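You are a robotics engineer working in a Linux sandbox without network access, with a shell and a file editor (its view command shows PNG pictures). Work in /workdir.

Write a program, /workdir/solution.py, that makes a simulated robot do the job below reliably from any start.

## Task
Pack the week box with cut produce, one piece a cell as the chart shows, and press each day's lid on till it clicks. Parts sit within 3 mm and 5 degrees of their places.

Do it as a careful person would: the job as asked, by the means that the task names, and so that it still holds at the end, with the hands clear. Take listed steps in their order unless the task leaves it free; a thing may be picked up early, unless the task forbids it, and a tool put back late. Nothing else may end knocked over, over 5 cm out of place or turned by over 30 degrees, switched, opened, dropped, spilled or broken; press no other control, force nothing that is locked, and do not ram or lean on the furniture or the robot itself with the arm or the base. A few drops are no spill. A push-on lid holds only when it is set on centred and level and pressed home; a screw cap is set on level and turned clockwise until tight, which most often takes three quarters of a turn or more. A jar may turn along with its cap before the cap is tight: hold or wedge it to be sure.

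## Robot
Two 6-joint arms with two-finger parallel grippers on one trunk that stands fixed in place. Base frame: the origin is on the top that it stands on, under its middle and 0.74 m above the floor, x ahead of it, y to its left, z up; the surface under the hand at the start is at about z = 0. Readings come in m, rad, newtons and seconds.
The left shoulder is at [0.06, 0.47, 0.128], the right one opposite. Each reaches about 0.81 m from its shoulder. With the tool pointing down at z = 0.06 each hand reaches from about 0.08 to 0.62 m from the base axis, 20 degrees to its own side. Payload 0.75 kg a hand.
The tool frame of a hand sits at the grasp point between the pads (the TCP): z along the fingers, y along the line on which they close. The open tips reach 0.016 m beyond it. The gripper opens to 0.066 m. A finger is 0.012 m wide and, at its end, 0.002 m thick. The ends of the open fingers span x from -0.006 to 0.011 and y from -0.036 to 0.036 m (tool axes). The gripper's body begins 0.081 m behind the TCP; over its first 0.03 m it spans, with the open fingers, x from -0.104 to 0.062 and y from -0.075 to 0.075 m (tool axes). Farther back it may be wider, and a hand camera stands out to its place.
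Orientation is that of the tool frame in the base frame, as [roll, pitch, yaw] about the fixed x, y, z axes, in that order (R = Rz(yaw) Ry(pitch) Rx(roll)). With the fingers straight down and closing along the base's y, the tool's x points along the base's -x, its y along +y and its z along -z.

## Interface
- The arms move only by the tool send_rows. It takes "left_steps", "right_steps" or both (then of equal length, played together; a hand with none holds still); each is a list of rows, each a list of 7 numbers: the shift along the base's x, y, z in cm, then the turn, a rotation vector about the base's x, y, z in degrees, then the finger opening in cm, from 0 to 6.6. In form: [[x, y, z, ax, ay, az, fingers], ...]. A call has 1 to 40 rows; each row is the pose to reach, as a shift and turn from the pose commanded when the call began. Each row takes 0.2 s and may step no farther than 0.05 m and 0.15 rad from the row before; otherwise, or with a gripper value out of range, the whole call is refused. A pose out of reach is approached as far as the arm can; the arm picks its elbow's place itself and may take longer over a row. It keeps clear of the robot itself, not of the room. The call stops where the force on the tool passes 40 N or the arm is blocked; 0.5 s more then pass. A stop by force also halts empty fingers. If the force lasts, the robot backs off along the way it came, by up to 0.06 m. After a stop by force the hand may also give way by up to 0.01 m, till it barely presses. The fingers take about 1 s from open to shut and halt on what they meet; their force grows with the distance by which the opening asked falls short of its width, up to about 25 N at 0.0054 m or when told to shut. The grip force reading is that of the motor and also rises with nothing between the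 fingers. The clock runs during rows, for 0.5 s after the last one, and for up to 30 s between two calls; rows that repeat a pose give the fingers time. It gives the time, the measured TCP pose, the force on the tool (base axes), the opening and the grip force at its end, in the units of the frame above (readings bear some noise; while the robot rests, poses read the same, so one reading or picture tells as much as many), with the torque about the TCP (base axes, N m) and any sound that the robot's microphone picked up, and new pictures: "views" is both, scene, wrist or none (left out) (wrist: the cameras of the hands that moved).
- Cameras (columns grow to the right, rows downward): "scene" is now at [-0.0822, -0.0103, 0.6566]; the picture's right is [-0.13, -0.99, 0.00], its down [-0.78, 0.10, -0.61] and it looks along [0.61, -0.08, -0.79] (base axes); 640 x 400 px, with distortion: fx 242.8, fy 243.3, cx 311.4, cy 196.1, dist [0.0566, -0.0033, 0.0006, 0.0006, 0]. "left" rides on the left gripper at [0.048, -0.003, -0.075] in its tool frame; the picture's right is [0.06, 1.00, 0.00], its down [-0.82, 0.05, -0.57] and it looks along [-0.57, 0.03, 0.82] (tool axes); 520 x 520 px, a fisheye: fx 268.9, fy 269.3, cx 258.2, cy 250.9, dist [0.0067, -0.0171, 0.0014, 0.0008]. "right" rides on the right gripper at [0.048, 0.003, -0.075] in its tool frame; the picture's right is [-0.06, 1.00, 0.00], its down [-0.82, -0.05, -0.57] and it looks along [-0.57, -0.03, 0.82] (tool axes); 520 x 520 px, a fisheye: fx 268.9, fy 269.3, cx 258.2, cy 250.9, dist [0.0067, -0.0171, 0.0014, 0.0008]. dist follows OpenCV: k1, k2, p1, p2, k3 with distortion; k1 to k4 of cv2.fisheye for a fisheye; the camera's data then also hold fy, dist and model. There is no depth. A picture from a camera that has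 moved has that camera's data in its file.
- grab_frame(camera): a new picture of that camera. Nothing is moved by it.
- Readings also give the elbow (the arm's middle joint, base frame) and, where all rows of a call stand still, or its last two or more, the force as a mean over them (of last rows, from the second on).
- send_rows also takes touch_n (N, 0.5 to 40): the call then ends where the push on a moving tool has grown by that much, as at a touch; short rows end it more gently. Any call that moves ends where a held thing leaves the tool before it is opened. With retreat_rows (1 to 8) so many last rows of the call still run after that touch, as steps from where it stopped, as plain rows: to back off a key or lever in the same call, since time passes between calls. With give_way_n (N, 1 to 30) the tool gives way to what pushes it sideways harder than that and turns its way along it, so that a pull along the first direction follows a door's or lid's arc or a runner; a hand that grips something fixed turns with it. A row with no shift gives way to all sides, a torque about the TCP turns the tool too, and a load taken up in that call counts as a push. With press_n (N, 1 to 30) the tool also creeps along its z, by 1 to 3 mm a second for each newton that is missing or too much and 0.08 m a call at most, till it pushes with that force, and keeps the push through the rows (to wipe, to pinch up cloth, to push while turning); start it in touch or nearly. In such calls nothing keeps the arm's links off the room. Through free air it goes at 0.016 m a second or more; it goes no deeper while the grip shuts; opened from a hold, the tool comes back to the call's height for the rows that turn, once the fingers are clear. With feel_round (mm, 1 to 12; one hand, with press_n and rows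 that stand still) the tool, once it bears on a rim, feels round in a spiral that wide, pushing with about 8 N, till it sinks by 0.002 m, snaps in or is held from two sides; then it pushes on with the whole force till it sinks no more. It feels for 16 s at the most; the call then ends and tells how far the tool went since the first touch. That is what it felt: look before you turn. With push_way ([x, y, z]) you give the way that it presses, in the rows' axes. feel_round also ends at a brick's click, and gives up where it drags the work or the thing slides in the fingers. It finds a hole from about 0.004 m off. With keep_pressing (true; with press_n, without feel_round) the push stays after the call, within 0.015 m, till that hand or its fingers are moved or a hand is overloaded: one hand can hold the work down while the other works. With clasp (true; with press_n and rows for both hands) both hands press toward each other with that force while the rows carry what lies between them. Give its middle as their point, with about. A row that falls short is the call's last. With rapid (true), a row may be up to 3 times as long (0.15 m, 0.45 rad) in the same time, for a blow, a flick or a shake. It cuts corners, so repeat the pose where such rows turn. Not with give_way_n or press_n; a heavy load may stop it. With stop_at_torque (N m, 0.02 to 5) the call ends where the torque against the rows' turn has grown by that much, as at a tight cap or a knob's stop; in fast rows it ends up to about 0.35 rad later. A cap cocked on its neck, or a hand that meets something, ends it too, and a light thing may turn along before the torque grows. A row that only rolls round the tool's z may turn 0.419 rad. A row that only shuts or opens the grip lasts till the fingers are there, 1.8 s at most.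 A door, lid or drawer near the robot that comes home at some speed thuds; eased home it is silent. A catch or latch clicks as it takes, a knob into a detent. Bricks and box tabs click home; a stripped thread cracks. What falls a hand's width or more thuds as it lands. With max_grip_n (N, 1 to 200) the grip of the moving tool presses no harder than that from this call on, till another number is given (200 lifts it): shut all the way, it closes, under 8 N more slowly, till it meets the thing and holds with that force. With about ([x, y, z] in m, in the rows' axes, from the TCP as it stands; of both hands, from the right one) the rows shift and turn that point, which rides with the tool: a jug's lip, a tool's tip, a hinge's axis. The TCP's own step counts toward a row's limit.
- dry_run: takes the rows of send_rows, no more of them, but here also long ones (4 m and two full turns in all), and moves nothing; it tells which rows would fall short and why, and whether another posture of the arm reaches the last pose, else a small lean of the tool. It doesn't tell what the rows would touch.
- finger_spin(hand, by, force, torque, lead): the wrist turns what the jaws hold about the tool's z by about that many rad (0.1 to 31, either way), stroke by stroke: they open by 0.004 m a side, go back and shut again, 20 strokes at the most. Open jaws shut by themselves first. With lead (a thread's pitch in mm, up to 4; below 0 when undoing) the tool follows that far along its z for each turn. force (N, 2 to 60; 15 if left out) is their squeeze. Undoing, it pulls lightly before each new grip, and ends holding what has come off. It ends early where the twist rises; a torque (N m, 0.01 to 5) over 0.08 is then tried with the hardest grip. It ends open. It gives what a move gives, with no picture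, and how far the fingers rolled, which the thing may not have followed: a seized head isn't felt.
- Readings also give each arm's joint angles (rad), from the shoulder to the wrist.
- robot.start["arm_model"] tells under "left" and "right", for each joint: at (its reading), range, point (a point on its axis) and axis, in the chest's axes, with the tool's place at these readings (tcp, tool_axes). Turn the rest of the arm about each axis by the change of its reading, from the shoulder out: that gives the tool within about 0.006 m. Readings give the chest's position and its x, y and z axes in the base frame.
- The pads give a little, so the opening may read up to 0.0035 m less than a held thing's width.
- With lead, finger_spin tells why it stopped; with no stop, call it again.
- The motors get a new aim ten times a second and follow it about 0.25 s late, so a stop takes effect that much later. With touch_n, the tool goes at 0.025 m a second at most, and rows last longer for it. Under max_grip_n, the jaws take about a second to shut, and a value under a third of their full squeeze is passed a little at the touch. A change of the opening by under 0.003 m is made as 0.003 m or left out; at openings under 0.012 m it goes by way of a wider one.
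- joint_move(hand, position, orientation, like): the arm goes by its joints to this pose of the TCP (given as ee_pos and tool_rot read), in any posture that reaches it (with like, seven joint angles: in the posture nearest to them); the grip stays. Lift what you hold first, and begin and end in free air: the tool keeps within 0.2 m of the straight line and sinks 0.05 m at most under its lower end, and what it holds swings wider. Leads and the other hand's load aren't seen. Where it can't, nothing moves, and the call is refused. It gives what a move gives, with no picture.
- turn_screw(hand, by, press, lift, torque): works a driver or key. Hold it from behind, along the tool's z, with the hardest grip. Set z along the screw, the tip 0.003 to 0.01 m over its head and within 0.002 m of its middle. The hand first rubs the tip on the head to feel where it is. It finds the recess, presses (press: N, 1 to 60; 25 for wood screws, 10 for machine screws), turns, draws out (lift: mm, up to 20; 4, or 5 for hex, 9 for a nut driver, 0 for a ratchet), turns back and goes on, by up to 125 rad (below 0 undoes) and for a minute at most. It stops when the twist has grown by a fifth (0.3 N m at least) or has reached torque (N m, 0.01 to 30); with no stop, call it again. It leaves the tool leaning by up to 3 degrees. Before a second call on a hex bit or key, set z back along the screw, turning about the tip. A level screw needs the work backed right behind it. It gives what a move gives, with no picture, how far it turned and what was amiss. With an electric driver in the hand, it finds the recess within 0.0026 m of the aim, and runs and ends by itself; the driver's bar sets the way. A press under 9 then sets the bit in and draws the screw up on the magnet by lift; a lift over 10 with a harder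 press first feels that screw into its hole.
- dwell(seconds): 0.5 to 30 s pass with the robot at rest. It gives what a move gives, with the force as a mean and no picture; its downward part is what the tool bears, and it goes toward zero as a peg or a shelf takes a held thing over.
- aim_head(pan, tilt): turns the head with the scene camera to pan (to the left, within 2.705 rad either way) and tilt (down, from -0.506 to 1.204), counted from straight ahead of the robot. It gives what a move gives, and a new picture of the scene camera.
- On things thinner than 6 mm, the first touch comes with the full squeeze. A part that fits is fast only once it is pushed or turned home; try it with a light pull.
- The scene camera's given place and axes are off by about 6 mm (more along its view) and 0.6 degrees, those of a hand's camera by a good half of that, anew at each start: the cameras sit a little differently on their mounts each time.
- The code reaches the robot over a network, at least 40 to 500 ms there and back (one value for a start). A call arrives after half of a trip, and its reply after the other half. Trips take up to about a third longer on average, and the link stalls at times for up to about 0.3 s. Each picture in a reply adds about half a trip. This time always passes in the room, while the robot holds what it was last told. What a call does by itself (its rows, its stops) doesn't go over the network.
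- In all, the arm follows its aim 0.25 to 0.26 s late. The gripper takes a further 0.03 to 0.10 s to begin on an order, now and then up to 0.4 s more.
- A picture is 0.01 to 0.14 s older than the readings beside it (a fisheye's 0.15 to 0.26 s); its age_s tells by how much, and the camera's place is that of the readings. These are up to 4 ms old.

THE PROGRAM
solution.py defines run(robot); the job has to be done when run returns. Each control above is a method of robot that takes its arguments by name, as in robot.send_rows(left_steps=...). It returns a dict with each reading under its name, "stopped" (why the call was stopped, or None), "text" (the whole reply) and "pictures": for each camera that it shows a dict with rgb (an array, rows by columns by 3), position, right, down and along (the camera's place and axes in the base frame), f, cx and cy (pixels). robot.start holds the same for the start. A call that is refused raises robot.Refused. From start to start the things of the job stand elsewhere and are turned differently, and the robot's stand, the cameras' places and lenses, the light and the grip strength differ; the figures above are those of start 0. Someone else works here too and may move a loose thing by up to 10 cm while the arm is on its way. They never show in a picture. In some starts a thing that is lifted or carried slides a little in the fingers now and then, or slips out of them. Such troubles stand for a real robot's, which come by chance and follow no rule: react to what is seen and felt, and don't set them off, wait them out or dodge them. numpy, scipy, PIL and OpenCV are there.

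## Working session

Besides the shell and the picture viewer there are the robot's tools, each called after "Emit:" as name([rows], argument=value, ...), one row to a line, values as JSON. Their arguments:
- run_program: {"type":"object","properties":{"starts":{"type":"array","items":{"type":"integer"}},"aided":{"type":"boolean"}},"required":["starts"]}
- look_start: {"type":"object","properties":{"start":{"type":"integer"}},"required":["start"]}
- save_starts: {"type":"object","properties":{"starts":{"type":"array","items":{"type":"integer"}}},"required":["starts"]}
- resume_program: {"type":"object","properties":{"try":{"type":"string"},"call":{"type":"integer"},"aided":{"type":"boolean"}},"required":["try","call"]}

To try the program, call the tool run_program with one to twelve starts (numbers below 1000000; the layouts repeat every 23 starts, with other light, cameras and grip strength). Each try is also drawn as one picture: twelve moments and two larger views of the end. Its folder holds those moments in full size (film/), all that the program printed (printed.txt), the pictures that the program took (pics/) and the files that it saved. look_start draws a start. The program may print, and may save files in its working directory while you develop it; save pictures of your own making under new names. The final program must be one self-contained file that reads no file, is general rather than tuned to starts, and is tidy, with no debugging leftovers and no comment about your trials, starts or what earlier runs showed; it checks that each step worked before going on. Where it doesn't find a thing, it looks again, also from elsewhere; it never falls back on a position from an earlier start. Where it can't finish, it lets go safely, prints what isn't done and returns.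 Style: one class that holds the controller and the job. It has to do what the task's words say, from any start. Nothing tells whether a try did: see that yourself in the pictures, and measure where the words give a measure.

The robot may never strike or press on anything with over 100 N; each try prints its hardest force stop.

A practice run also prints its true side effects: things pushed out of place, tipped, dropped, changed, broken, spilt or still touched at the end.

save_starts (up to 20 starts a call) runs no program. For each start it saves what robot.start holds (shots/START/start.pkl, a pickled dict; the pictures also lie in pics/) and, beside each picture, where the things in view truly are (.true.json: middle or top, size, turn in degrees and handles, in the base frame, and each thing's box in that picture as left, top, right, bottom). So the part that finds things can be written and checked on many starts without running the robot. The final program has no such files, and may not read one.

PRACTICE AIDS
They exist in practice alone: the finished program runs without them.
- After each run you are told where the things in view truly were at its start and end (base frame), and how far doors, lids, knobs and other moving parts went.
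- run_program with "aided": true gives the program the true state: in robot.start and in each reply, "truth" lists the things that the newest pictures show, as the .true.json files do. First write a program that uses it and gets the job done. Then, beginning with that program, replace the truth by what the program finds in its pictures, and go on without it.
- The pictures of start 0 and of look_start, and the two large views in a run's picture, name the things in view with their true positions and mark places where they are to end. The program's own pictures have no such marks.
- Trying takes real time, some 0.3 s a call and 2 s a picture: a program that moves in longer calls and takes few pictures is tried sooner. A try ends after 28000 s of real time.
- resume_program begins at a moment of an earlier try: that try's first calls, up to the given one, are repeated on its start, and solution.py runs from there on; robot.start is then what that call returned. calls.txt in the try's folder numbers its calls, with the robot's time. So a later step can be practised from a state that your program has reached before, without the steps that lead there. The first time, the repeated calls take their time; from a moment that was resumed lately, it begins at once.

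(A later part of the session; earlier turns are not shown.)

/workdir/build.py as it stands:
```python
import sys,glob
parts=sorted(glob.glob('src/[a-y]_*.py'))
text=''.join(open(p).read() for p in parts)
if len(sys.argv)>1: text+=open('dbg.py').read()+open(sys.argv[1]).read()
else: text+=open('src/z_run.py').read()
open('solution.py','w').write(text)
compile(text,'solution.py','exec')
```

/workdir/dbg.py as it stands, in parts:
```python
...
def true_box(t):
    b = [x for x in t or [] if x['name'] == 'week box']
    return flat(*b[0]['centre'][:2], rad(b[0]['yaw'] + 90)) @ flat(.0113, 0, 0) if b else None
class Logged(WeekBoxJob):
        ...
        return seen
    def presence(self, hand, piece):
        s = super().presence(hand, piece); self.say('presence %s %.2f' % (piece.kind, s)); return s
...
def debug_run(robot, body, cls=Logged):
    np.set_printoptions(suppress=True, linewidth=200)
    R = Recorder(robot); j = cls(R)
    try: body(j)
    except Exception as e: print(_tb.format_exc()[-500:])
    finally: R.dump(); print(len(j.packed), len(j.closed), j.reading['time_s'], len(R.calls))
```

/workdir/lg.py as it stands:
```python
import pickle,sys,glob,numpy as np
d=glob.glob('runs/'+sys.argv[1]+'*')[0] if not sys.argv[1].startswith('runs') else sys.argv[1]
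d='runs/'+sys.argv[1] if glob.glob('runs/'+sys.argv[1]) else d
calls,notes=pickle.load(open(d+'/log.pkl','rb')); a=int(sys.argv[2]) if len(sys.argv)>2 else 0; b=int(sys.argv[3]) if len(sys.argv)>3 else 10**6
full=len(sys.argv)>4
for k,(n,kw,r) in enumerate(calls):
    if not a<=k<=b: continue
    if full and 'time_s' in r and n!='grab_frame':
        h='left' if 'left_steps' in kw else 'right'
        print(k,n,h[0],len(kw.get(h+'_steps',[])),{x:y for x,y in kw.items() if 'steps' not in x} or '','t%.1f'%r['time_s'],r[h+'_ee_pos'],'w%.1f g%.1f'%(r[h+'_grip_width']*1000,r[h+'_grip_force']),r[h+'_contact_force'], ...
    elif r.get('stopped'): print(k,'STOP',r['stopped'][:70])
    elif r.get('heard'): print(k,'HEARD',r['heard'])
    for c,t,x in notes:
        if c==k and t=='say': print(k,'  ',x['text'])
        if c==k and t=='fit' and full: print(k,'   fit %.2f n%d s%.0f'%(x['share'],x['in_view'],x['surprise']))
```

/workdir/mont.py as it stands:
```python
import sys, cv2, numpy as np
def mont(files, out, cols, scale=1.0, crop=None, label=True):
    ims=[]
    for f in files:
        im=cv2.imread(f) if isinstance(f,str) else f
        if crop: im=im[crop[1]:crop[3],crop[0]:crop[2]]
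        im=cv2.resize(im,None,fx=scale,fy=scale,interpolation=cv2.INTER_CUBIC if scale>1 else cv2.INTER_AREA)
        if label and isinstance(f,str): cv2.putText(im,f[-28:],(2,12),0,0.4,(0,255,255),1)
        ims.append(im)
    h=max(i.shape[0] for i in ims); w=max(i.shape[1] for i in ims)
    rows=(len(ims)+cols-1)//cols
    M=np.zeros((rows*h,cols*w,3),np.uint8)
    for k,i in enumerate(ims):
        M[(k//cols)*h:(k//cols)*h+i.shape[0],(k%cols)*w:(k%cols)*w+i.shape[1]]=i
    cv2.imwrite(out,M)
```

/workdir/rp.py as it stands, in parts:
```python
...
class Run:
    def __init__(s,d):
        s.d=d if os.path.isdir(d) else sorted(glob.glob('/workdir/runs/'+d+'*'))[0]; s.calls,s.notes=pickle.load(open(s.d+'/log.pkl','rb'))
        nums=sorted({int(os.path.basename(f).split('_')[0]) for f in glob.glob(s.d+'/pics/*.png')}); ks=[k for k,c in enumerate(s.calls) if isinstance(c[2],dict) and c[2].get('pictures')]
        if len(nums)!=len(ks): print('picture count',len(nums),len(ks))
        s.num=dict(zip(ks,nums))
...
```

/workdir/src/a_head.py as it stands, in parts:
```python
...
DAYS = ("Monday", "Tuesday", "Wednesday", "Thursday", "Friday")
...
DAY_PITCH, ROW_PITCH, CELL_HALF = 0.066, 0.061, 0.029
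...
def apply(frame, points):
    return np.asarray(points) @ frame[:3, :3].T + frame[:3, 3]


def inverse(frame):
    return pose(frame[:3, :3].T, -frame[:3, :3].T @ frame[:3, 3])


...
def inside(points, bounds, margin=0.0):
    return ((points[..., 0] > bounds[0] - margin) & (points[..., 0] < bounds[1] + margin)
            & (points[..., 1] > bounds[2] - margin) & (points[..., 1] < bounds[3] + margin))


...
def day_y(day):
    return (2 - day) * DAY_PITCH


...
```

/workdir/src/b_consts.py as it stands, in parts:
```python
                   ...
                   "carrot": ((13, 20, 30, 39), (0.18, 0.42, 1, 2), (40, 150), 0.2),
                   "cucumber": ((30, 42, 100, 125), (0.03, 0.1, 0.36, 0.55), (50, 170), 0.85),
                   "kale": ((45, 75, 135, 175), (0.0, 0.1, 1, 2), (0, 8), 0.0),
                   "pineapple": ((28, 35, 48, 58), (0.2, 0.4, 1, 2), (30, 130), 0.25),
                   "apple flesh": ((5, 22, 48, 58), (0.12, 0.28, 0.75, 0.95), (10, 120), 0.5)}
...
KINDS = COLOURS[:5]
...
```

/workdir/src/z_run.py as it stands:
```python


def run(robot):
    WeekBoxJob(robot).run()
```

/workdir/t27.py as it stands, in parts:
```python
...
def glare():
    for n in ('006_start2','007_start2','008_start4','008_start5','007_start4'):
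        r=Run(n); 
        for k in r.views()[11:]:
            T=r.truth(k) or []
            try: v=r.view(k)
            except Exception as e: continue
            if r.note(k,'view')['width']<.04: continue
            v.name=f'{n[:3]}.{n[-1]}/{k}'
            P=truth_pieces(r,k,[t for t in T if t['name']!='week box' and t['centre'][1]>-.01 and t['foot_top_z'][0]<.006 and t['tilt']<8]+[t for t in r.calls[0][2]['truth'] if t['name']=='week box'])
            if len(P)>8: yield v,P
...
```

```bash
cd /workdir && python3 lg.py 020_start11 22 84 f | cut -c1-150
```

```text
22 send_rows r 22  t53.0 [0.5822, -0.4511, 0.1313] w66.1 g0.0 [3.6, -0.1, 0.8]  
23    spot 0 [ -2.  -5. -31.  10.  -4.   3.]
24 send_rows r 5  t55.3 [0.5896, -0.4507, 0.0837] w66.1 g0.0 [-7.5, 0.1, -2.1]  
25    spot 0 [-0. -5. -1.  0. -0. -0.]
26 send_rows r 5  t57.6 [0.5893, -0.4505, 0.0492] w30.1 g0.1 [1.7, -0.4, 0.3]  
27    spot 0 [-0. -1. -3. -0. -0.  0.]
28 send_rows r 4  t59.8 [0.5903, -0.4505, 0.0495] w30.1 g0.0 [-7.5, -0.3, -1.1]  
29 send_rows r 6  t61.7 [0.5906, -0.4503, 0.0255] w30.2 g1.0 [-4.3, 0.2, 2.7]  
30 send_rows r 8 {'max_grip_n': 25} t64.7 [0.5911, -0.4502, 0.0257] w11.0 g22.0 [2.8, 0.9, 1.2]  
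31 send_rows r 10  t67.4 [0.592, -0.4509, 0.1142] w11.0 g21.8 [10.4, 1.6, 0.2]  
32 send_rows r 35  t75.2 [0.3054, -0.0162, 0.1361] w11.0 g22.1 [1.2, 1.8, 0.9]  
33    fit 0.86 n413 s0
33    aim 0 True [  2.7  -8.2  -0.1   0.7  -1.7 -59.4] slid [ 0. 10. -3. -0.  0. -1.]
34 send_rows r 7  t77.8 [0.3051, -0.0178, 0.0909] w11.0 g22.2 [2.8, 5.6, 1.8]  
35    fit 0.84 n229 s1
35    aim 0 True [ -6.2  12.7   6.3   0.9  -0.3 -13.4] slid [ 3. -1. -8. -0. -0. -1.]
36 send_rows r 4  t79.8 [0.3034, -0.0181, 0.0862] w11.0 g22.2 [-0.3, 0.5, -0.1]  
37 send_rows r 4  t81.3 [0.3044, -0.0184, 0.0866] w11.0 g21.9 [-1.6, -3.3, -1.7]  
38 send_rows r 4  t82.9 [0.3061, -0.0181, 0.0879] w11.0 g22.2 [-4.3, -8.0, -2.8]  
39 send_rows r 6  t84.8 [0.3065, -0.0177, 0.078] w11.0 g22.2 [0.7, 4.0, 6.5]  
40 send_rows r 4  t86.3 [0.3066, -0.0176, 0.078] w11.0 g21.5 [0.1, 3.4, 10.8]  
41 send_rows r 4  t87.8 [0.3066, -0.0175, 0.0779] w11.0 g22.2 [0.1, 0.5, 14.8]  
42 send_rows r 4  t89.4 [0.3062, -0.018, 0.077] w11.0 g22.6 [-2.1, -2.6, 17.4]  snap
43 send_rows r 4  t90.9 [0.3062, -0.0179, 0.0771] w11.0 g22.0 [1.5, 3.7, 1.4]  
44 send_rows r 5  t92.8 [0.3055, -0.0167, 0.0773] w30.1 g0.0 [0.9, 3.3, 0.6]  
45 send_rows r 9  t95.3 [0.3065, -0.0154, 0.15] w30.1 g0.0 [1.3, 2.5, -1.4]  
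46 send_rows r 4  t97.3 [0.3062, -0.0164, 0.1504] w66.1 g0.0 [-1.0, -3.0, -2.6]  
47    fit 0.93 n652 s1
48 send_rows r 17  t102.2 [0.2254, -0.4373, 0.1369] w66.1 g0.1 [-1.2, 0.1, 1.0]  
49    spot 1 [  1.  -3. -26.   5.  -5.   1.]
50 send_rows r 5  t104.8 [0.2203, -0.448, 0.0851] w66.1 g0.1 [3.9, -0.6, -0.2]  
51    spot 1 [-2. -4. -4.  0. -0. -0.]
52 send_rows r 5  t107.0 [0.2135, -0.4473, 0.0521] w66.1 g0.0 [4.1, 0.3, -1.7]  
53    spot 1 [-3.  1.  3. -0. -0. -0.]
54 send_rows r 4  t109.1 [0.2141, -0.4463, 0.0487] w66.1 g0.1 [3.0, 0.0, -2.3]  
55 send_rows r 6  t111.0 [0.2101, -0.4445, 0.024] w65.9 g0.1 [2.4, 2.2, 4.8]  
56 send_rows r 8 {'max_grip_n': 25} t114.0 [0.2105, -0.4451, 0.0238] w55.1 g21.7 [-0.2, -2.0, 4.9]  
57 send_rows r 10  t116.7 [0.2258, -0.4447, 0.1195] w55.1 g22.3 [0.9, -0.1, 0.7]  
58 send_rows r 30  t123.5 [0.3012, -0.0764, 0.1278] w55.1 g22.8 [-2.1, -3.2, -2.3]  
59    fit 0.97 n349 s4
59    aim 1 True [ 15.2  -1.1   5.4   5.8  -3.2 -49.7] slid [-6.  0. -7.  0.  1. -1.]
60 send_rows r 7  t126.1 [0.306, -0.0784, 0.087] w55.1 g22.3 [0.3, 0.9, -1.6]  
61    fit 0.95 n246 s1
61    aim 1 True [ 9.4  8.7 -3.2  1.4 -1.8 -8.7] slid [-17.  -5.  -9.  -0.   1.  -1.]
62 send_rows r 4  t128.1 [0.3078, -0.0787, 0.0845] w55.1 g22.3 [2.9, 4.1, 0.0]  
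63 send_rows r 4  t129.6 [0.3078, -0.0806, 0.0858] w55.1 g22.6 [0.1, 0.6, -1.5]  
64 send_rows r 5  t131.3 [0.3075, -0.0802, 0.0797] w55.1 g22.3 [3.9, 6.4, 3.6]  
65 send_rows r 4  t132.9 [0.3078, -0.0797, 0.0794] w55.1 g22.4 [3.4, 5.8, 8.4]  
66 send_rows r 4  t134.4 [0.3073, -0.0799, 0.0784] w55.1 g22.0 [1.8, 3.4, 13.0]  snap
67 send_rows r 4  t135.9 [0.3072, -0.0799, 0.0784] w55.1 g21.5 [3.8, 7.6, 0.8]  
68 send_rows r 5  t137.9 [0.3093, -0.0807, 0.0787] w66.1 g0.0 [3.4, 7.4, 0.3]  
69 send_rows r 9  t140.4 [0.309, -0.0729, 0.1524] w66.1 g0.0 [-1.7, -3.9, -2.5]  
70 send_rows r 4  t141.9 [0.3091, -0.0728, 0.1527] w66.1 g0.1 [-1.6, -2.7, -2.3]  
71    fit 0.90 n671 s1
72 send_rows r 23  t147.8 [0.2513, -0.4311, 0.2499] w66.1 g0.0 [-1.2, -0.5, 1.1]  
73 send_rows r 16  t151.8 [0.1104, -0.194, 0.1329] w66.1 g0.1 [0.0, 0.5, -2.0]  
74 send_rows r 6  t155.5 [0.1109, -0.1939, 0.1333] w0.0 g0.1 [-0.2, -0.7, -3.4]  
75 send_rows r 4  t157.0 [0.1121, -0.1941, 0.1361] w0.0 g0.1 [0.2, 0.9, 0.2]  
76 send_rows r 5  t158.8 [0.144, -0.165, 0.1625] w0.0 g0.0 [0.9, -0.3, -1.9]  
77 send_rows r 5  t160.5 [0.1116, -0.1944, 0.1352] w0.0 g0.0 [0.2, 1.0, 1.1]  
78 send_rows r 5  t162.2 [0.1424, -0.1657, 0.1633] w0.0 g0.1 [-1.0, -3.3, -3.0]  
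79 send_rows r 5  t164.0 [0.1137, -0.1936, 0.1357] w0.0 g0.0 [1.1, 3.1, 2.3]  
80 send_rows r 7  t166.1 [0.1079, -0.1965, 0.0194] w0.0 g0.0 [-0.3, -1.8, -1.3]  
81 send_rows r 3  t167.4 [0.1082, -0.1937, 0.017] w0.0 g0.0 [0.9, 0.4, 3.4]  
82 send_rows r 3  t168.7 [0.1082, -0.1933, 0.0141] w0.0 g0.0 [-1.3, -3.0, 18.5]  
83 send_rows r 3  t170.2 [0.1077, -0.1935, 0.0142] w0.0 g0.0 [-0.4, -2.0, 0.4] stopped in row 3 (right hand): the force on the tool passed its limit a
84 send_rows r 11  t173.2 [0.1132, -0.1909, 0.1136] w0.0 g0.1 [0.3, -3.9, 0.2]  
```

```bash
cd /workdir && cat > e8.py <<'E'
def run(robot):
    def body(j):
        j.run(); j.robot.grab_frame(camera='scene')
    debug_run(robot,body)
E
cat > ck.py <<'E'
from rp import *
CH=[['apple','cucumber','kale'],['pineapple','apple','carrot'],['cucumber','kale','pineapple'],['kale','carrot','apple'],['carrot','pineapple','cucumber']]
for d in sorted(glob.glob('runs/'+sys.argv[1]+'*')):
    calls,notes=pickle.load(open(d+'/log.pkl','rb'))
    cells={}; lids={}; box=None
    for n,kw,r in calls:
        T=r.get('truth') or []
        b=true_box(T)
        if b is None: continue
        box=b
        for t in T:
            p=apply(inverse(box),t['centre']); kind=t['name'].split()[0]
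            if kind in KINDS and inside(p,(-.092,.092,-.166,.166)) and p[2]<.045:
                cells[int(round(2-p[1]/DAY_PITCH)),int(round(p[0]/ROW_PITCH+1))]=(kind,t['foot_top_z'][1])
            if 'lid' in t['name']:
                day=[x.lower() for x in DAYS].index(kind); lids[day]=(round(1000*np.hypot(p[0],p[1]-day_y(day)),1),round(1000*p[2]),t.get('tilt'))
    bad=[(c,cells.get(c)) for c in np.ndindex(5,3) if cells.get(c,[0])[0]!=CH[c[0]][c[1]]]
    high=[(c,v) for c,v in cells.items() if v[1]>.052]
    say=[(c,n['text']) for c,t,n in notes if t=='say']
    pres=[float(s.split()[-1]) for c,s in say if s.startswith('presence')]
    last=[r['time_s'] for n,kw,r in calls if 'time_s' in r][-1]
    print(d[5:],'t%.0f'%last,'calls',len(calls),'picks',len(pres),'minpres',sorted(pres)[:2],'bad',bad,'high',high,'lids',len(lids),[v for v in lids.values() if v[0]>2.5 or v[1]!=69],'snaps',sum('snap' in str(r.get('heard')) for n,kw,r in calls))
    for c,s in say:
        if 'SETBACK' in s: print('     ',c,s[8:120])
E
python3 ck.py 016; python3 build.py e8.py
```

```text
016_start1 t1373 calls 574 picks 24 minpres [0.57, 0.62] bad [] high [((2, 1), ('kale', 0.054)), ((3, 0), ('kale', 0.054))] lids 0 [] snaps 5
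016_start14 t1232 calls 600 picks 24 minpres [0.57, 0.66] bad [] high [((2, 1), ('kale', 0.054)), ((3, 0), ('kale', 0.054))] lids 0 [] snaps 5
016_start2 t1074 calls 481 picks 25 minpres [0.54, 0.65] bad [] high [] lids 0 [] snaps 1
      366 stopped in row 9 (left hand): the held thing left the tool
      468 the fingers didn't get down round the handle of Tuesday's lid
      480 a move of the right hand was refused: row 1 steps farther than a row can; nothing moved
016_start3 t1156 calls 574 picks 23 minpres [0.61, 0.62] bad [] high [] lids 0 [] snaps 5
016_start4 t1276 calls 585 picks 25 minpres [0.63, 0.64] bad [] high [((0, 0), ('apple', 0.057)), ((2, 1), ('kale', 0.054))] lids 0 [] snaps 5
      553 Friday's lid isn't where it was
016_start5 t1284 calls 635 picks 26 minpres [0.34, 0.47] bad [] high [((1, 1), ('apple', 0.065)), ((3, 0), ('kale', 0.054))] lids 0 [] snaps 5
      149 stopped in row 8 (left hand): the held thing left the tool
      251 the kale isn't where it was
      441 stopped in row 9 (left hand): the held thing left the tool
```

Emit:
run_program(starts=[46,48,52,53,54,55,56,57,58,59], aided=true)

```text
start 46: the program ran to its end; ended at 1469 s after 605 calls; force stops 0; side effects: none; picture: runs/021_start46/film.png
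truly, at the start (base frame, m): week box middle [0.315, -0.152, 0.03], turned -95.0 degrees; kale floret middle [0.481, 0.238, 0.023], turned -88.0 degrees; cucumber round middle [0.416, 0.242, 0.024], turned -72.0 degrees; apple wedge middle [0.224, 0.252, 0.018], turned -71.0 degrees; carrot stub middle [0.353, 0.243, 0.019], turned -93.0 degrees; apple wedge middle [0.221, 0.179, 0.018], turned -111.0 degrees; pineapple cube middle [0.29, 0.245, 0.025], turned -93.0 degrees; pineapple cube middle [0.286, 0.174, 0.025], turned -69.0 degrees; kale floret middle [0.478, 0.166, 0.023], turned -94.0 degrees; cucumber round middle [0.414, 0.169, 0.024], turned -106.0 degrees; apple wedge middle [0.219, 0.107, 0.018], turned -112.0 degrees; carrot stub middle [0.349, 0.172, 0.019], turned -114.0 degrees; kale floret middle [0.473, 0.093, 0.023], turned -111.0 degrees; cucumber round middle [0.408, 0.097, 0.024], turned -73.0 degrees; pineapple cube middle [0.28, 0.106, 0.025], turned -108.0 degrees; carrot stub middle [0.345, 0.102, 0.019], turned -73.0 degrees
truly, at the end (base frame, m): week box middle [0.315, -0.15, 0.03], turned -94.0 degrees; kale floret middle [0.25, -0.203, 0.021], turned -137.0 degrees; cucumber round middle [0.376, -0.286, 0.024], turned -139.0 degrees; apple wedge middle [0.385, -0.221, 0.018], turned -138.0 degrees; carrot stub middle [0.255, -0.278, 0.019], turned -95.0 degrees; pineapple cube middle [0.387, -0.154, 0.025], turned 172.0 degrees; cucumber round middle [0.264, -0.144, 0.024], turned 176.0 degrees; apple wedge middle [0.281, -0.009, 0.018], turned -63.0 degrees; kale floret middle [0.394, -0.027, 0.023], turned -67.0 degrees; pineapple cube middle [0.271, -0.08, 0.025], turned 175.0 degrees; carrot stub middle [0.393, -0.088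, 0.019], turned -96.0 degrees; monday lid middle [0.336, -0.02, 0.069], turned -94.0 degrees; tuesday lid middle [0.331, -0.085, 0.069], turned -94.0 degrees; wednesday lid middle [0.326, -0.151, 0.069], turned -94.0 degrees; thursday lid middle [0.321, -0.217, 0.069], turned -94.0 degrees; friday lid middle [0.316, -0.283, 0.069], turned -94.0 degrees
Setback: the grip on the apple is 34 mm wide.
The box is packed and all its lids are on.
15 5 1468.7 606

start 48: the program ran to its end; ended at 1244 s after 573 calls; force stops 0; side effects: none; picture: runs/021_start48/film.png
truly, at the start (base frame, m): week box middle [0.248, -0.162, 0.03], turned -86.0 degrees; kale floret middle [0.486, 0.228, 0.023], turned -86.0 degrees; cucumber round middle [0.421, 0.23, 0.024], turned -70.0 degrees; apple wedge middle [0.229, 0.235, 0.018], turned -69.0 degrees; carrot stub middle [0.357, 0.229, 0.019], turned -91.0 degrees; apple wedge middle [0.227, 0.161, 0.018], turned -109.0 degrees; pineapple cube middle [0.295, 0.23, 0.025], turned -91.0 degrees; pineapple cube middle [0.293, 0.159, 0.025], turned -67.0 degrees; kale floret middle [0.485, 0.157, 0.023], turned -92.0 degrees; cucumber round middle [0.421, 0.158, 0.024], turned -105.0 degrees; apple wedge middle [0.228, 0.09, 0.018], turned -110.0 degrees; carrot stub middle [0.355, 0.159, 0.019], turned -112.0 degrees; kale floret middle [0.482, 0.083, 0.023], turned -109.0 degrees; cucumber round middle [0.417, 0.086, 0.024], turned -71.0 degrees; pineapple cube middle [0.289, 0.091, 0.025], turned -106.0 degrees; carrot stub middle [0.355, 0.089, 0.019], turned -71.0 degrees
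truly, at the end (base frame, m): week box middle [0.248, -0.162, 0.03], turned -86.0 degrees; kale floret middle [0.204, -0.231, 0.023], turned -130.0 degrees; cucumber round middle [0.334, -0.29, 0.024], turned -169.0 degrees; apple wedge middle [0.326, -0.219, 0.018], turned -136.0 degrees; carrot stub middle [0.207, -0.297, 0.019], turned -86.0 degrees; pineapple cube middle [0.322, -0.155, 0.025], turned -179.0 degrees; cucumber round middle [0.198, -0.164, 0.024], turned 157.0 degrees; kale floret middle [0.311, -0.025, 0.023], turned -48.0 degrees; pineapple cube middle [0.194, -0.1, 0.025], turned -176.0 degrees; carrot stub middle [0.315, -0.095, 0.019], turned -80.0 degrees; monday lid middle [0.25, -0.03, 0.069], turned -86.0 degrees; tuesday lid middle [0.254, -0.095, 0.069], turned 94.0 degrees; wednesday lid middle [0.259, -0.161, 0.069], turned -86.0 degrees; thursday lid middle [0.264, -0.227, 0.069], turned -86.0 degrees; friday lid middle [0.269, -0.293, 0.069], turned -86.0 degrees; wheat tier middle [0.304, 0.421, 0.021], turned -70.0 degrees
Setback: the kale isn't where it was.
Setback: stopped in row 5 (left hand): the held thing left the tool.
The box is packed and all its lids are on.
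15 5 1244.0 574

start 52: the program ran to its end; ended at 1238 s after 585 calls; force stops 0; side effects: none; picture: runs/021_start52/film.png
truly, at the start (base frame, m): week box middle [0.343, -0.161, 0.03], turned -92.0 degrees; kale floret middle [0.51, 0.247, 0.023], turned -85.0 degrees; cucumber round middle [0.445, 0.248, 0.024], turned -69.0 degrees; apple wedge middle [0.253, 0.248, 0.018], turned -68.0 degrees; carrot stub middle [0.381, 0.246, 0.019], turned -89.0 degrees; apple wedge middle [0.253, 0.174, 0.018], turned -108.0 degrees; pineapple cube middle [0.319, 0.245, 0.025], turned -89.0 degrees; pineapple cube middle [0.318, 0.174, 0.025], turned -66.0 degrees; kale floret middle [0.51, 0.176, 0.023], turned -91.0 degrees; cucumber round middle [0.446, 0.176, 0.024], turned -103.0 degrees; apple wedge middle [0.255, 0.103, 0.018], turned -109.0 degrees; carrot stub middle [0.381, 0.175, 0.019], turned -111.0 degrees; kale floret middle [0.51, 0.102, 0.023], turned -108.0 degrees; cucumber round middle [0.445, 0.103, 0.024], turned -70.0 degrees; pineapple cube middle [0.316, 0.105, 0.025], turned -105.0 degrees; carrot stub middle [0.382, 0.105, 0.019], turned -70.0 degrees
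truly, at the end (base frame, m): week box middle [0.275, -0.172, 0.03], turned -90.0 degrees; kale floret middle [0.214, -0.228, 0.021], turned -138.0 degrees; cucumber round middle [0.346, -0.302, 0.024], turned -123.0 degrees; apple wedge middle [0.349, -0.234, 0.018], turned -141.0 degrees; carrot stub middle [0.226, -0.304, 0.019], turned 179.0 degrees; pineapple cube middle [0.346, -0.172, 0.025], turned 180.0 degrees; cucumber round middle [0.228, -0.17, 0.024], turned -161.0 degrees; apple wedge middle [0.23, -0.033, 0.018], turned -51.0 degrees; kale floret middle [0.348, -0.043, 0.023], turned -53.0 degrees; pineapple cube middle [0.226, -0.106, 0.025], turned 178.0 degrees; carrot stub middle [0.345, -0.103, 0.019], turned -89.0 degrees; monday lid middle [0.286, -0.039, 0.069], turned -90.0 degrees; tuesday lid middle [0.286, -0.105, 0.069], turned 90.0 degrees; wednesday lid middle [0.286, -0.171, 0.069], turned -90.0 degrees; thursday lid middle [0.286, -0.237, 0.069], turned -90.0 degrees; friday lid middle [0.286, -0.303, 0.069], turned -90.0 degrees
The box is packed and all its lids are on.
15 5 1237.6 586

start 53: the program ran to its end; ended at 1753 s after 791 calls; force stops 3, the hardest at 57 N; side effects: week pan broken; picture: runs/021_start53/film.png
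truly, at the start (base frame, m): week box middle [0.296, -0.159, 0.03], turned -95.0 degrees; kale floret middle [0.417, 0.23, 0.023], turned -89.0 degrees; cucumber round middle [0.352, 0.235, 0.024], turned -73.0 degrees; apple wedge middle [0.161, 0.25, 0.018], turned -72.0 degrees; carrot stub middle [0.289, 0.238, 0.019], turned -94.0 degrees; apple wedge middle [0.156, 0.177, 0.018], turned -113.0 degrees; pineapple cube middle [0.227, 0.242, 0.025], turned -94.0 degrees; pineapple cube middle [0.22, 0.171, 0.025], turned -70.0 degrees; kale floret middle [0.412, 0.159, 0.023], turned -95.0 degrees; cucumber round middle [0.348, 0.163, 0.024], turned -108.0 degrees; apple wedge middle [0.152, 0.106, 0.018], turned -113.0 degrees; carrot stub middle [0.283, 0.168, 0.019], turned -115.0 degrees; kale floret middle [0.406, 0.085, 0.023], turned -112.0 degrees; cucumber round middle [0.341, 0.091, 0.024], turned -74.0 degrees; pineapple cube middle [0.213, 0.103, 0.025], turned -109.0 degrees; carrot stub middle [0.279, 0.098, 0.019], turned -74.0 degrees
truly, at the end (base frame, m): week box middle [0.296, -0.159, 0.03], turned -95.0 degrees; kale floret middle [0.241, -0.22, 0.023], turned -150.0 degrees; cucumber round middle [0.355, -0.299, 0.024], turned -174.0 degrees; carrot stub middle [0.302, -0.225, 0.026], turned 1.0 degrees; pineapple cube middle [0.368, -0.167, 0.025], turned 175.0 degrees; cucumber round middle [0.247, -0.156, 0.024], turned -179.0 degrees; apple wedge middle [0.259, -0.017, 0.016], turned -35.0 degrees; carrot stub middle [0.234, -0.288, 0.02], turned 82.0 degrees; kale floret middle [0.381, -0.034, 0.023], turned -57.0 degrees; cucumber round middle [0.319, -0.029, 0.024], turned -73.0 degrees; pineapple cube middle [0.254, -0.087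, 0.025], turned 174.0 degrees; carrot stub middle [0.373, -0.102, 0.019], turned -96.0 degrees; monday lid middle [0.32, -0.029, 0.069], turned -95.0 degrees; tuesday lid middle [0.313, -0.094, 0.069], turned -95.0 degrees; wednesday lid middle [0.307, -0.16, 0.069], turned -95.0 degrees; thursday lid middle [0.301, -0.226, 0.069], turned -95.0 degrees
Setback: stopped in row 8 (left hand): the held thing left the tool.
Setback: the carrot isn't where it was.
Setback: the grip on the carrot is 0 mm wide.
Setback: the grip on the carrot is 0 mm wide.
Setback: stopped in row 5 (left hand): the force on the tool passed its limit at 50 N (the readings are from after the stop).
Setback: stopped in row 5 (left hand): the force on the tool passed its limit at 57 N (the readings are from after the stop).
Setback: stopped in row 4 (left hand): the force on the tool passed its limit at 48 N (the readings are from after the stop).
Setback: stopped in row 7 (left hand): the held thing left the tool.
Setback: the carrot isn't where it was.
Setback: the carrot isn't where it was.
Setback: neither hand can take the carrot as it lies.
The box is packed and all its lids are on.
15 5 1752.4 792

start 54: the program ran to its end; ended at 248 s after 101 calls; force stops 0; side effects: none; picture: runs/021_start54/film.png
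truly, at the start (base frame, m): week box middle [0.295, -0.142, 0.03], turned -92.0 degrees; kale floret middle [0.479, 0.258, 0.023], turned -81.0 degrees; cucumber round middle [0.413, 0.254, 0.024], turned -65.0 degrees; apple wedge middle [0.222, 0.242, 0.018], turned -64.0 degrees; carrot stub middle [0.351, 0.248, 0.019], turned -86.0 degrees; apple wedge middle [0.227, 0.168, 0.018], turned -104.0 degrees; pineapple cube middle [0.288, 0.243, 0.025], turned -86.0 degrees; pineapple cube middle [0.292, 0.172, 0.025], turned -62.0 degrees; kale floret middle [0.483, 0.187, 0.023], turned -87.0 degrees; cucumber round middle [0.42, 0.182, 0.024], turned -100.0 degrees; apple wedge middle [0.234, 0.097, 0.018], turned -105.0 degrees; carrot stub middle [0.355, 0.177, 0.019], turned -107.0 degrees; kale floret middle [0.488, 0.113, 0.023], turned -104.0 degrees; cucumber round middle [0.423, 0.11, 0.024], turned -66.0 degrees; pineapple cube middle [0.294, 0.103, 0.025], turned -101.0 degrees; carrot stub middle [0.36, 0.107, 0.019], turned -66.0 degrees
truly, at the end (base frame, m): week box middle [0.295, -0.142, 0.03], turned -92.0 degrees; kale floret middle [0.479, 0.258, 0.023], turned -81.0 degrees; cucumber round middle [0.413, 0.254, 0.024], turned -65.0 degrees; apple wedge middle [0.222, 0.242, 0.018], turned -64.0 degrees; carrot stub middle [0.351, 0.248, 0.019], turned -86.0 degrees; apple wedge middle [0.227, 0.168, 0.018], turned -104.0 degrees; pineapple cube middle [0.288, 0.243, 0.025], turned -86.0 degrees; pineapple cube middle [0.292, 0.172, 0.025], turned -62.0 degrees; kale floret middle [0.483, 0.187, 0.023], turned -87.0 degrees; cucumber round middle [0.42, 0.182, 0.024], turned -100.0 degrees; apple wedge middle [0.234, 0.097, 0.018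], turned -105.0 degrees; carrot stub middle [0.355, 0.177, 0.019], turned -107.0 degrees; kale floret middle [0.488, 0.113, 0.023], turned -104.0 degrees; cucumber round middle [0.423, 0.11, 0.024], turned -66.0 degrees; pineapple cube middle [0.294, 0.103, 0.025], turned -101.0 degrees; carrot stub middle [0.36, 0.107, 0.019], turned -66.0 degrees
Giving up: not found: cucumber.
Not done: Monday's front cell, Monday's middle cell, Monday's back cell, Tuesday's front cell, Tuesday's middle cell, Tuesday's back cell, Wednesday's front cell, Wednesday's middle cell, Wednesday's back cell, Thursday's front cell, Thursday's middle cell, Thursday's back cell, Friday's front cell, Friday's middle cell, Friday's back cell, Monday's lid, Tuesday's lid, Wednesday's lid, Thursday's lid, Friday's lid.
0 0 247.4 102

start 55: the program ran to its end; ended at 1118 s after 532 calls; force stops 0; side effects: none; picture: runs/021_start55/film.png
truly, at the start (base frame, m): week box middle [0.334, -0.258, 0.03], turned -87.0 degrees; kale floret middle [0.478, 0.153, 0.023], turned -87.0 degrees; cucumber round middle [0.412, 0.155, 0.024], turned -70.0 degrees; apple wedge middle [0.22, 0.161, 0.018], turned -69.0 degrees; carrot stub middle [0.349, 0.154, 0.019], turned -91.0 degrees; apple wedge middle [0.219, 0.087, 0.018], turned -110.0 degrees; pineapple cube middle [0.286, 0.156, 0.025], turned -91.0 degrees; pineapple cube middle [0.284, 0.085, 0.025], turned -68.0 degrees; kale floret middle [0.476, 0.081, 0.023], turned -93.0 degrees; cucumber round middle [0.412, 0.083, 0.024], turned -105.0 degrees; apple wedge middle [0.219, 0.016, 0.018], turned -110.0 degrees; carrot stub middle [0.347, 0.084, 0.019], turned -113.0 degrees; kale floret middle [0.473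, 0.008, 0.023], turned -109.0 degrees; cucumber round middle [0.408, 0.01, 0.024], turned -72.0 degrees; pineapple cube middle [0.279, 0.016, 0.025], turned -107.0 degrees; carrot stub middle [0.345, 0.014, 0.019], turned -71.0 degrees
truly, at the end (base frame, m): week box middle [0.334, -0.258, 0.03], turned -87.0 degrees; kale floret middle [0.289, -0.326, 0.023], turned -138.0 degrees; cucumber round middle [0.411, -0.388, 0.024], turned -144.0 degrees; apple wedge middle [0.415, -0.322, 0.017], turned -129.0 degrees; carrot stub middle [0.292, -0.392, 0.019], turned -177.0 degrees; pineapple cube middle [0.407, -0.254, 0.025], turned -89.0 degrees; cucumber round middle [0.282, -0.261, 0.024], turned -93.0 degrees; apple wedge middle [0.285, -0.128, 0.018], turned -84.0 degrees; kale floret middle [0.4, -0.124, 0.023], turned -144.0 degrees; pineapple cube middle [0.281, -0.196, 0.025], turned 4.0 degrees; carrot stub middle [0.404, -0.188, 0.019], turned -178.0 degrees; monday lid middle [0.338, -0.126, 0.069], turned -87.0 degrees; tuesday lid middle [0.342, -0.192, 0.069], turned 93.0 degrees; wednesday lid middle [0.345, -0.258, 0.069], turned -87.0 degrees; thursday lid middle [0.348, -0.324, 0.069], turned -87.0 degrees; friday lid middle [0.351, -0.39, 0.069], turned -87.0 degrees
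Setback: the right hand can't take the apple as it lies.
The box is packed and all its lids are on.
15 5 1117.3 533

start 56: the program ran to its end; ended at 1215 s after 541 calls; force stops 0; side effects: none; picture: runs/021_start56/film.png
truly, at the start (base frame, m): week box middle [0.272, -0.164, 0.03], turned -90.0 degrees; kale floret middle [0.471, 0.263, 0.023], turned -79.0 degrees; cucumber round middle [0.406, 0.257, 0.024], turned -63.0 degrees; apple wedge middle [0.215, 0.237, 0.018], turned -62.0 degrees; carrot stub middle [0.343, 0.248, 0.019], turned -84.0 degrees; apple wedge middle [0.223, 0.164, 0.018], turned -102.0 degrees; pineapple cube middle [0.281, 0.241, 0.025], turned -84.0 degrees; pineapple cube middle [0.287, 0.17, 0.025], turned -60.0 degrees; kale floret middle [0.478, 0.192, 0.023], turned -85.0 degrees; cucumber round middle [0.415, 0.185, 0.024], turned -98.0 degrees; apple wedge middle [0.232, 0.093, 0.018], turned -103.0 degrees; carrot stub middle [0.35, 0.178, 0.019], turned -105.0 degrees; kale floret middle [0.485, 0.118, 0.023], turned -102.0 degrees; cucumber round middle [0.42, 0.113, 0.024], turned -64.0 degrees; pineapple cube middle [0.292, 0.102, 0.025], turned -99.0 degrees; carrot stub middle [0.358, 0.108, 0.019], turned -64.0 degrees
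truly, at the end (base frame, m): week box middle [0.206, -0.161, 0.03], turned -90.0 degrees; kale floret middle [0.144, -0.23, 0.022], turned -97.0 degrees; cucumber round middle [0.277, -0.293, 0.024], turned -147.0 degrees; apple wedge middle [0.277, -0.224, 0.018], turned -138.0 degrees; carrot stub middle [0.155, -0.294, 0.019], turned -91.0 degrees; pineapple cube middle [0.276, -0.163, 0.025], turned 1.0 degrees; cucumber round middle [0.152, -0.161, 0.024], turned -169.0 degrees; apple wedge middle [0.156, -0.021, 0.017], turned -19.0 degrees; kale floret middle [0.274, -0.041, 0.021], turned -39.0 degrees; pineapple cube middle [0.156, -0.092, 0.025], turned 177.0 degrees; carrot stub middle [0.278, -0.098, 0.019], turned -94.0 degrees; monday lid middle [0.218, -0.029, 0.069], turned -90.0 degrees; tuesday lid middle [0.217, -0.095, 0.069], turned 90.0 degrees; wednesday lid middle [0.217, -0.161, 0.069], turned -90.0 degrees; thursday lid middle [0.216, -0.227, 0.069], turned -90.0 degrees; friday lid middle [0.216, -0.293, 0.069], turned -90.0 degrees
The box is packed and all its lids are on.
15 5 1214.2 542

start 57: the program ran to its end; ended at 2061 s after 855 calls; force stops 1, the hardest at 45 N; side effects: none; picture: runs/021_start57/film.png
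truly, at the start (base frame, m): week box middle [0.297, -0.156, 0.03], turned -88.0 degrees; kale floret middle [0.408, 0.26, 0.023], turned -82.0 degrees; cucumber round middle [0.342, 0.257, 0.024], turned -66.0 degrees; apple wedge middle [0.151, 0.248, 0.018], turned -65.0 degrees; carrot stub middle [0.279, 0.252, 0.019], turned -87.0 degrees; apple wedge middle [0.155, 0.175, 0.018], turned -105.0 degrees; pineapple cube middle [0.217, 0.248, 0.025], turned -87.0 degrees; pineapple cube middle [0.22, 0.177, 0.025], turned -63.0 degrees; kale floret middle [0.411, 0.188, 0.023], turned -88.0 degrees; cucumber round middle [0.348, 0.185, 0.024], turned -101.0 degrees; apple wedge middle [0.16, 0.103, 0.018], turned -106.0 degrees; carrot stub middle [0.282, 0.181, 0.019], turned -108.0 degrees; kale floret middle [0.414, 0.115, 0.023], turned -105.0 degrees; cucumber round middle [0.349, 0.113, 0.024], turned -67.0 degrees; pineapple cube middle [0.221, 0.108, 0.025], turned -102.0 degrees; carrot stub middle [0.286, 0.111, 0.019], turned -67.0 degrees
truly, at the end (base frame, m): week box middle [0.298, -0.156, 0.03], turned -88.0 degrees; kale floret middle [0.239, -0.218, 0.021], turned -132.0 degrees; cucumber round middle [0.372, -0.284, 0.024], turned -108.0 degrees; apple wedge middle [0.374, -0.218, 0.018], turned -132.0 degrees; carrot stub middle [0.147, 0.063, 0.026], turned 122.0 degrees; apple wedge middle [0.305, -0.084, 0.018], turned -153.0 degrees; pineapple cube middle [0.313, -0.291, 0.025], turned 91.0 degrees; pineapple cube middle [0.369, -0.151, 0.025], turned 90.0 degrees; kale floret middle [0.308, -0.155, 0.023], turned -145.0 degrees; cucumber round middle [0.249, -0.157, 0.024], turned -151.0 degrees; apple wedge middle [0.248,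 -0.019, 0.018], turned -57.0 degrees; carrot stub middle [0.312, -0.22, 0.019], turned -177.0 degrees; kale floret middle [0.369, -0.021, 0.023], turned -50.0 degrees; cucumber round middle [0.297, -0.031, 0.024], turned -47.0 degrees; pineapple cube middle [0.247, -0.094, 0.025], turned -179.0 degrees; carrot stub middle [0.365, -0.085, 0.019], turned -89.0 degrees
Setback: stopped in row 7 (right hand): the held thing left the tool.
Setback: the grip on the carrot is 0 mm wide.
Setback: neither hand can take the carrot as it lies.
Setback: neither hand can take the carrot as it lies.
Setback: neither hand can take the carrot as it lies.
Setback: neither hand can take the carrot as it lies.
Setback: neither hand can take the carrot as it lies.
Setback: the carrot isn't where it was.
Setback: the right hand fell short of its aim.
Setback: neither hand can take the carrot as it lies.
Setback: neither hand can take the carrot as it lies.
Setback: neither hand can take the carrot as it lies.
Setback: stopped in row 23 (right hand): the force on the tool passed its limit at 45 N (the readings are from after the stop).
Setback: the carrot isn't where it was.
Giving up: 12 setbacks in a row.
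Not done: Friday's front cell, Monday's lid, Tuesday's lid, Wednesday's lid, Thursday's lid, Friday's lid.
14 0 2060.5 856

start 58: the program ran to its end; ended at 1245 s after 549 calls; force stops 0; side effects: none; picture: runs/021_start58/film.png
truly, at the start (base frame, m): week box middle [0.313, -0.145, 0.03], turned -96.0 degrees; kale floret middle [0.449, 0.242, 0.023], turned -86.0 degrees; cucumber round middle [0.384, 0.243, 0.024], turned -69.0 degrees; apple wedge middle [0.192, 0.246, 0.018], turned -68.0 degrees; carrot stub middle [0.321, 0.242, 0.019], turned -90.0 degrees; apple wedge middle [0.191, 0.172, 0.018], turned -109.0 degrees; pineapple cube middle [0.258, 0.242, 0.025], turned -90.0 degrees; pineapple cube middle [0.256, 0.171, 0.025], turned -67.0 degrees; kale floret middle [0.449, 0.171, 0.023], turned -92.0 degrees; cucumber round middle [0.385, 0.171, 0.024], turned -104.0 degrees; apple wedge middle [0.193, 0.101, 0.018], turned -109.0 degrees; carrot stub middle [0.319, 0.171, 0.019], turned -112.0 degrees; kale floret middle [0.447, 0.097, 0.023], turned -108.0 degrees; cucumber round middle [0.382, 0.099, 0.024], turned -71.0 degrees; pineapple cube middle [0.253, 0.102, 0.025], turned -106.0 degrees; carrot stub middle [0.319, 0.101, 0.019], turned -71.0 degrees
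truly, at the end (base frame, m): week box middle [0.313, -0.145, 0.03], turned -96.0 degrees; kale floret middle [0.246, -0.198, 0.021], turned -140.0 degrees; cucumber round middle [0.37, -0.283, 0.024], turned 169.0 degrees; carrot stub middle [0.249, -0.268, 0.019], turned -97.0 degrees; pineapple cube middle [0.385, -0.154, 0.025], turned 171.0 degrees; cucumber round middle [0.263, -0.14, 0.024], turned 169.0 degrees; apple wedge middle [0.282, -0.002, 0.018], turned -54.0 degrees; pineapple cube middle [0.27, -0.075, 0.025], turned 175.0 degrees; carrot stub middle [0.391, -0.087, 0.019], turned -96.0 degrees; monday lid middle [0.338, -0.015, 0.069], turned 84.0 degrees; tuesday lid middle [0.331, -0.081, 0.069], turned 84.0 degrees; wednesday lid middle [0.324, -0.146, 0.069], turned -96.0 degrees; thursday lid middle [0.317, -0.212, 0.069], turned -96.0 degrees; friday lid middle [0.31, -0.278, 0.069], turned -96.0 degrees; wheat tier middle [0.304, 0.421, 0.021], turned -70.0 degrees; siphon cap middle [0.43, 0.375, 0.013], turned 90.0 degrees
The box is packed and all its lids are on.
15 5 1244.7 550

start 59: the program ran to its end; ended at 1309 s after 540 calls; force stops 0; side effects: none; picture: runs/021_start59/film.png
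truly, at the start (base frame, m): week box middle [0.305, -0.156, 0.03], turned -86.0 degrees; kale floret middle [0.467, 0.232, 0.023], turned -87.0 degrees; cucumber round middle [0.402, 0.235, 0.024], turned -71.0 degrees; apple wedge middle [0.21, 0.242, 0.018], turned -70.0 degrees; carrot stub middle [0.339, 0.235, 0.019], turned -91.0 degrees; apple wedge middle [0.208, 0.168, 0.018], turned -110.0 degrees; pineapple cube middle [0.276, 0.236, 0.025], turned -91.0 degrees; pineapple cube middle [0.273, 0.165, 0.025], turned -68.0 degrees; kale floret middle [0.465, 0.161, 0.023], turned -93.0 degrees; cucumber round middle [0.401, 0.163, 0.024], turned -105.0 degrees; apple wedge middle [0.208, 0.097, 0.018], turned -111.0 degrees; carrot stub middle [0.336, 0.165, 0.019], turned -113.0 degrees; kale floret middle [0.462, 0.087, 0.023], turned -110.0 degrees; cucumber round middle [0.397, 0.091, 0.024], turned -72.0 degrees; pineapple cube middle [0.269, 0.097, 0.025], turned -107.0 degrees; carrot stub middle [0.334, 0.094, 0.019], turned -72.0 degrees
truly, at the end (base frame, m): week box middle [0.217, -0.164, 0.03], turned -88.0 degrees; kale floret middle [0.159, -0.226, 0.021], turned -132.0 degrees; cucumber round middle [0.295, -0.294, 0.024], turned -158.0 degrees; apple wedge middle [0.292, -0.226, 0.018], turned -132.0 degrees; carrot stub middle [0.171, -0.296, 0.019], turned -88.0 degrees; pineapple cube middle [0.289, -0.164, 0.025], turned -178.0 degrees; cucumber round middle [0.166, -0.166, 0.024], turned 175.0 degrees; apple wedge middle [0.162, -0.033, 0.018], turned -50.0 degrees; kale floret middle [0.283, -0.031, 0.023], turned -97.0 degrees; pineapple cube middle [0.166, -0.1, 0.025], turned -179.0 degrees; carrot stub middle [0.286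, -0.1, 0.019], turned -87.0 degrees; monday lid middle [0.223, -0.032, 0.069], turned 92.0 degrees; tuesday lid middle [0.225, -0.098, 0.069], turned 92.0 degrees; wednesday lid middle [0.228, -0.164, 0.069], turned -88.0 degrees; thursday lid middle [0.231, -0.23, 0.069], turned -88.0 degrees; friday lid middle [0.234, -0.296, 0.069], turned -88.0 degrees
The box is packed and all its lids are on.
15 5 1308.7 541
```

```bash
cd /workdir; python3 ck.py 021 | cut -c1-220
```

```text
021_start46 t1469 calls 606 picks 26 minpres [0.59, 0.6] bad [] high [((3, 0), ('kale', 0.054))] lids 5 [] snaps 5
      122 the grip on the apple is 34 mm wide
021_start48 t1244 calls 574 picks 25 minpres [0.6, 0.66] bad [] high [] lids 5 [] snaps 5
      260 the kale isn't where it was
      387 stopped in row 5 (left hand): the held thing left the tool
021_start52 t1238 calls 586 picks 25 minpres [0.7, 0.76] bad [] high [((3, 0), ('kale', 0.054))] lids 5 [] snaps 5
021_start53 t1752 calls 792 picks 31 minpres [0.41, 0.44] bad [] high [] lids 3 [] snaps 5
      281 stopped in row 8 (left hand): the held thing left the tool
      300 the carrot isn't where it was
      346 the grip on the carrot is 0 mm wide
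      360 the grip on the carrot is 0 mm wide
      392 stopped in row 5 (left hand): the force on the tool passed its limit at 50 N (the readings are from after the st
      409 stopped in row 5 (left hand): the force on the tool passed its limit at 57 N (the readings are from after the st
      426 stopped in row 4 (left hand): the force on the tool passed its limit at 48 N (the readings are from after the st
      435 stopped in row 7 (left hand): the held thing left the tool
      455 the carrot isn't where it was
      504 the carrot isn't where it was
      633 neither hand can take the carrot as it lies
021_start54 t247 calls 102 picks 0 minpres [] bad [((0, 0), None), ((0, 1), None), ((0, 2), None), ((1, 0), None), ((1, 1), None), ((1, 2), None), ((2, 0), None), ((2, 1), None), ((2, 2), None), ((3, 0), None), ((3, 1), 
021_start55 t1117 calls 533 picks 21 minpres [0.58, 0.67] bad [] high [] lids 5 [] snaps 5
      266 the right hand can't take the apple as it lies
021_start56 t1214 calls 542 picks 23 minpres [0.67, 0.76] bad [] high [((0, 2), ('kale', 0.054)), ((2, 1), ('kale', 0.054)), ((3, 0), ('kale', 0.054))] lids 5 [] snaps 5
021_start57 t2060 calls 856 picks 26 minpres [0.34, 0.35] bad [((4, 0), None)] high [((3, 0), ('kale', 0.054))] lids 0 [] snaps 0
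      369 stopped in row 7 (right hand): the held thing left the tool
      422 the grip on the carrot is 0 mm wide
      497 neither hand can take the carrot as it lies
      533 neither hand can take the carrot as it lies
      569 neither hand can take the carrot as it lies
      605 neither hand can take the carrot as it lies
      641 neither hand can take the carrot as it lies
      682 the carrot isn't where it was
      731 the right hand fell short of its aim
      734 neither hand can take the carrot as it lies
      770 neither hand can take the carrot as it lies
      808 neither hand can take the carrot as it lies
      849 stopped in row 23 (right hand): the force on the tool passed its limit at 45 N (the readings are from after the 
      852 the carrot isn't where it was
021_start58 t1245 calls 550 picks 24 minpres [0.7, 0.7] bad [] high [((0, 2), ('kale', 0.054)), ((2, 1), ('kale', 0.054)), ((3, 0), ('kale', 0.054))] lids 5 [] snaps 5
021_start59 t1309 calls 541 picks 24 minpres [0.56, 0.71] bad [] high [((2, 1), ('kale', 0.054)), ((3, 0), ('kale', 0.054))] lids 5 [] snaps 5
```

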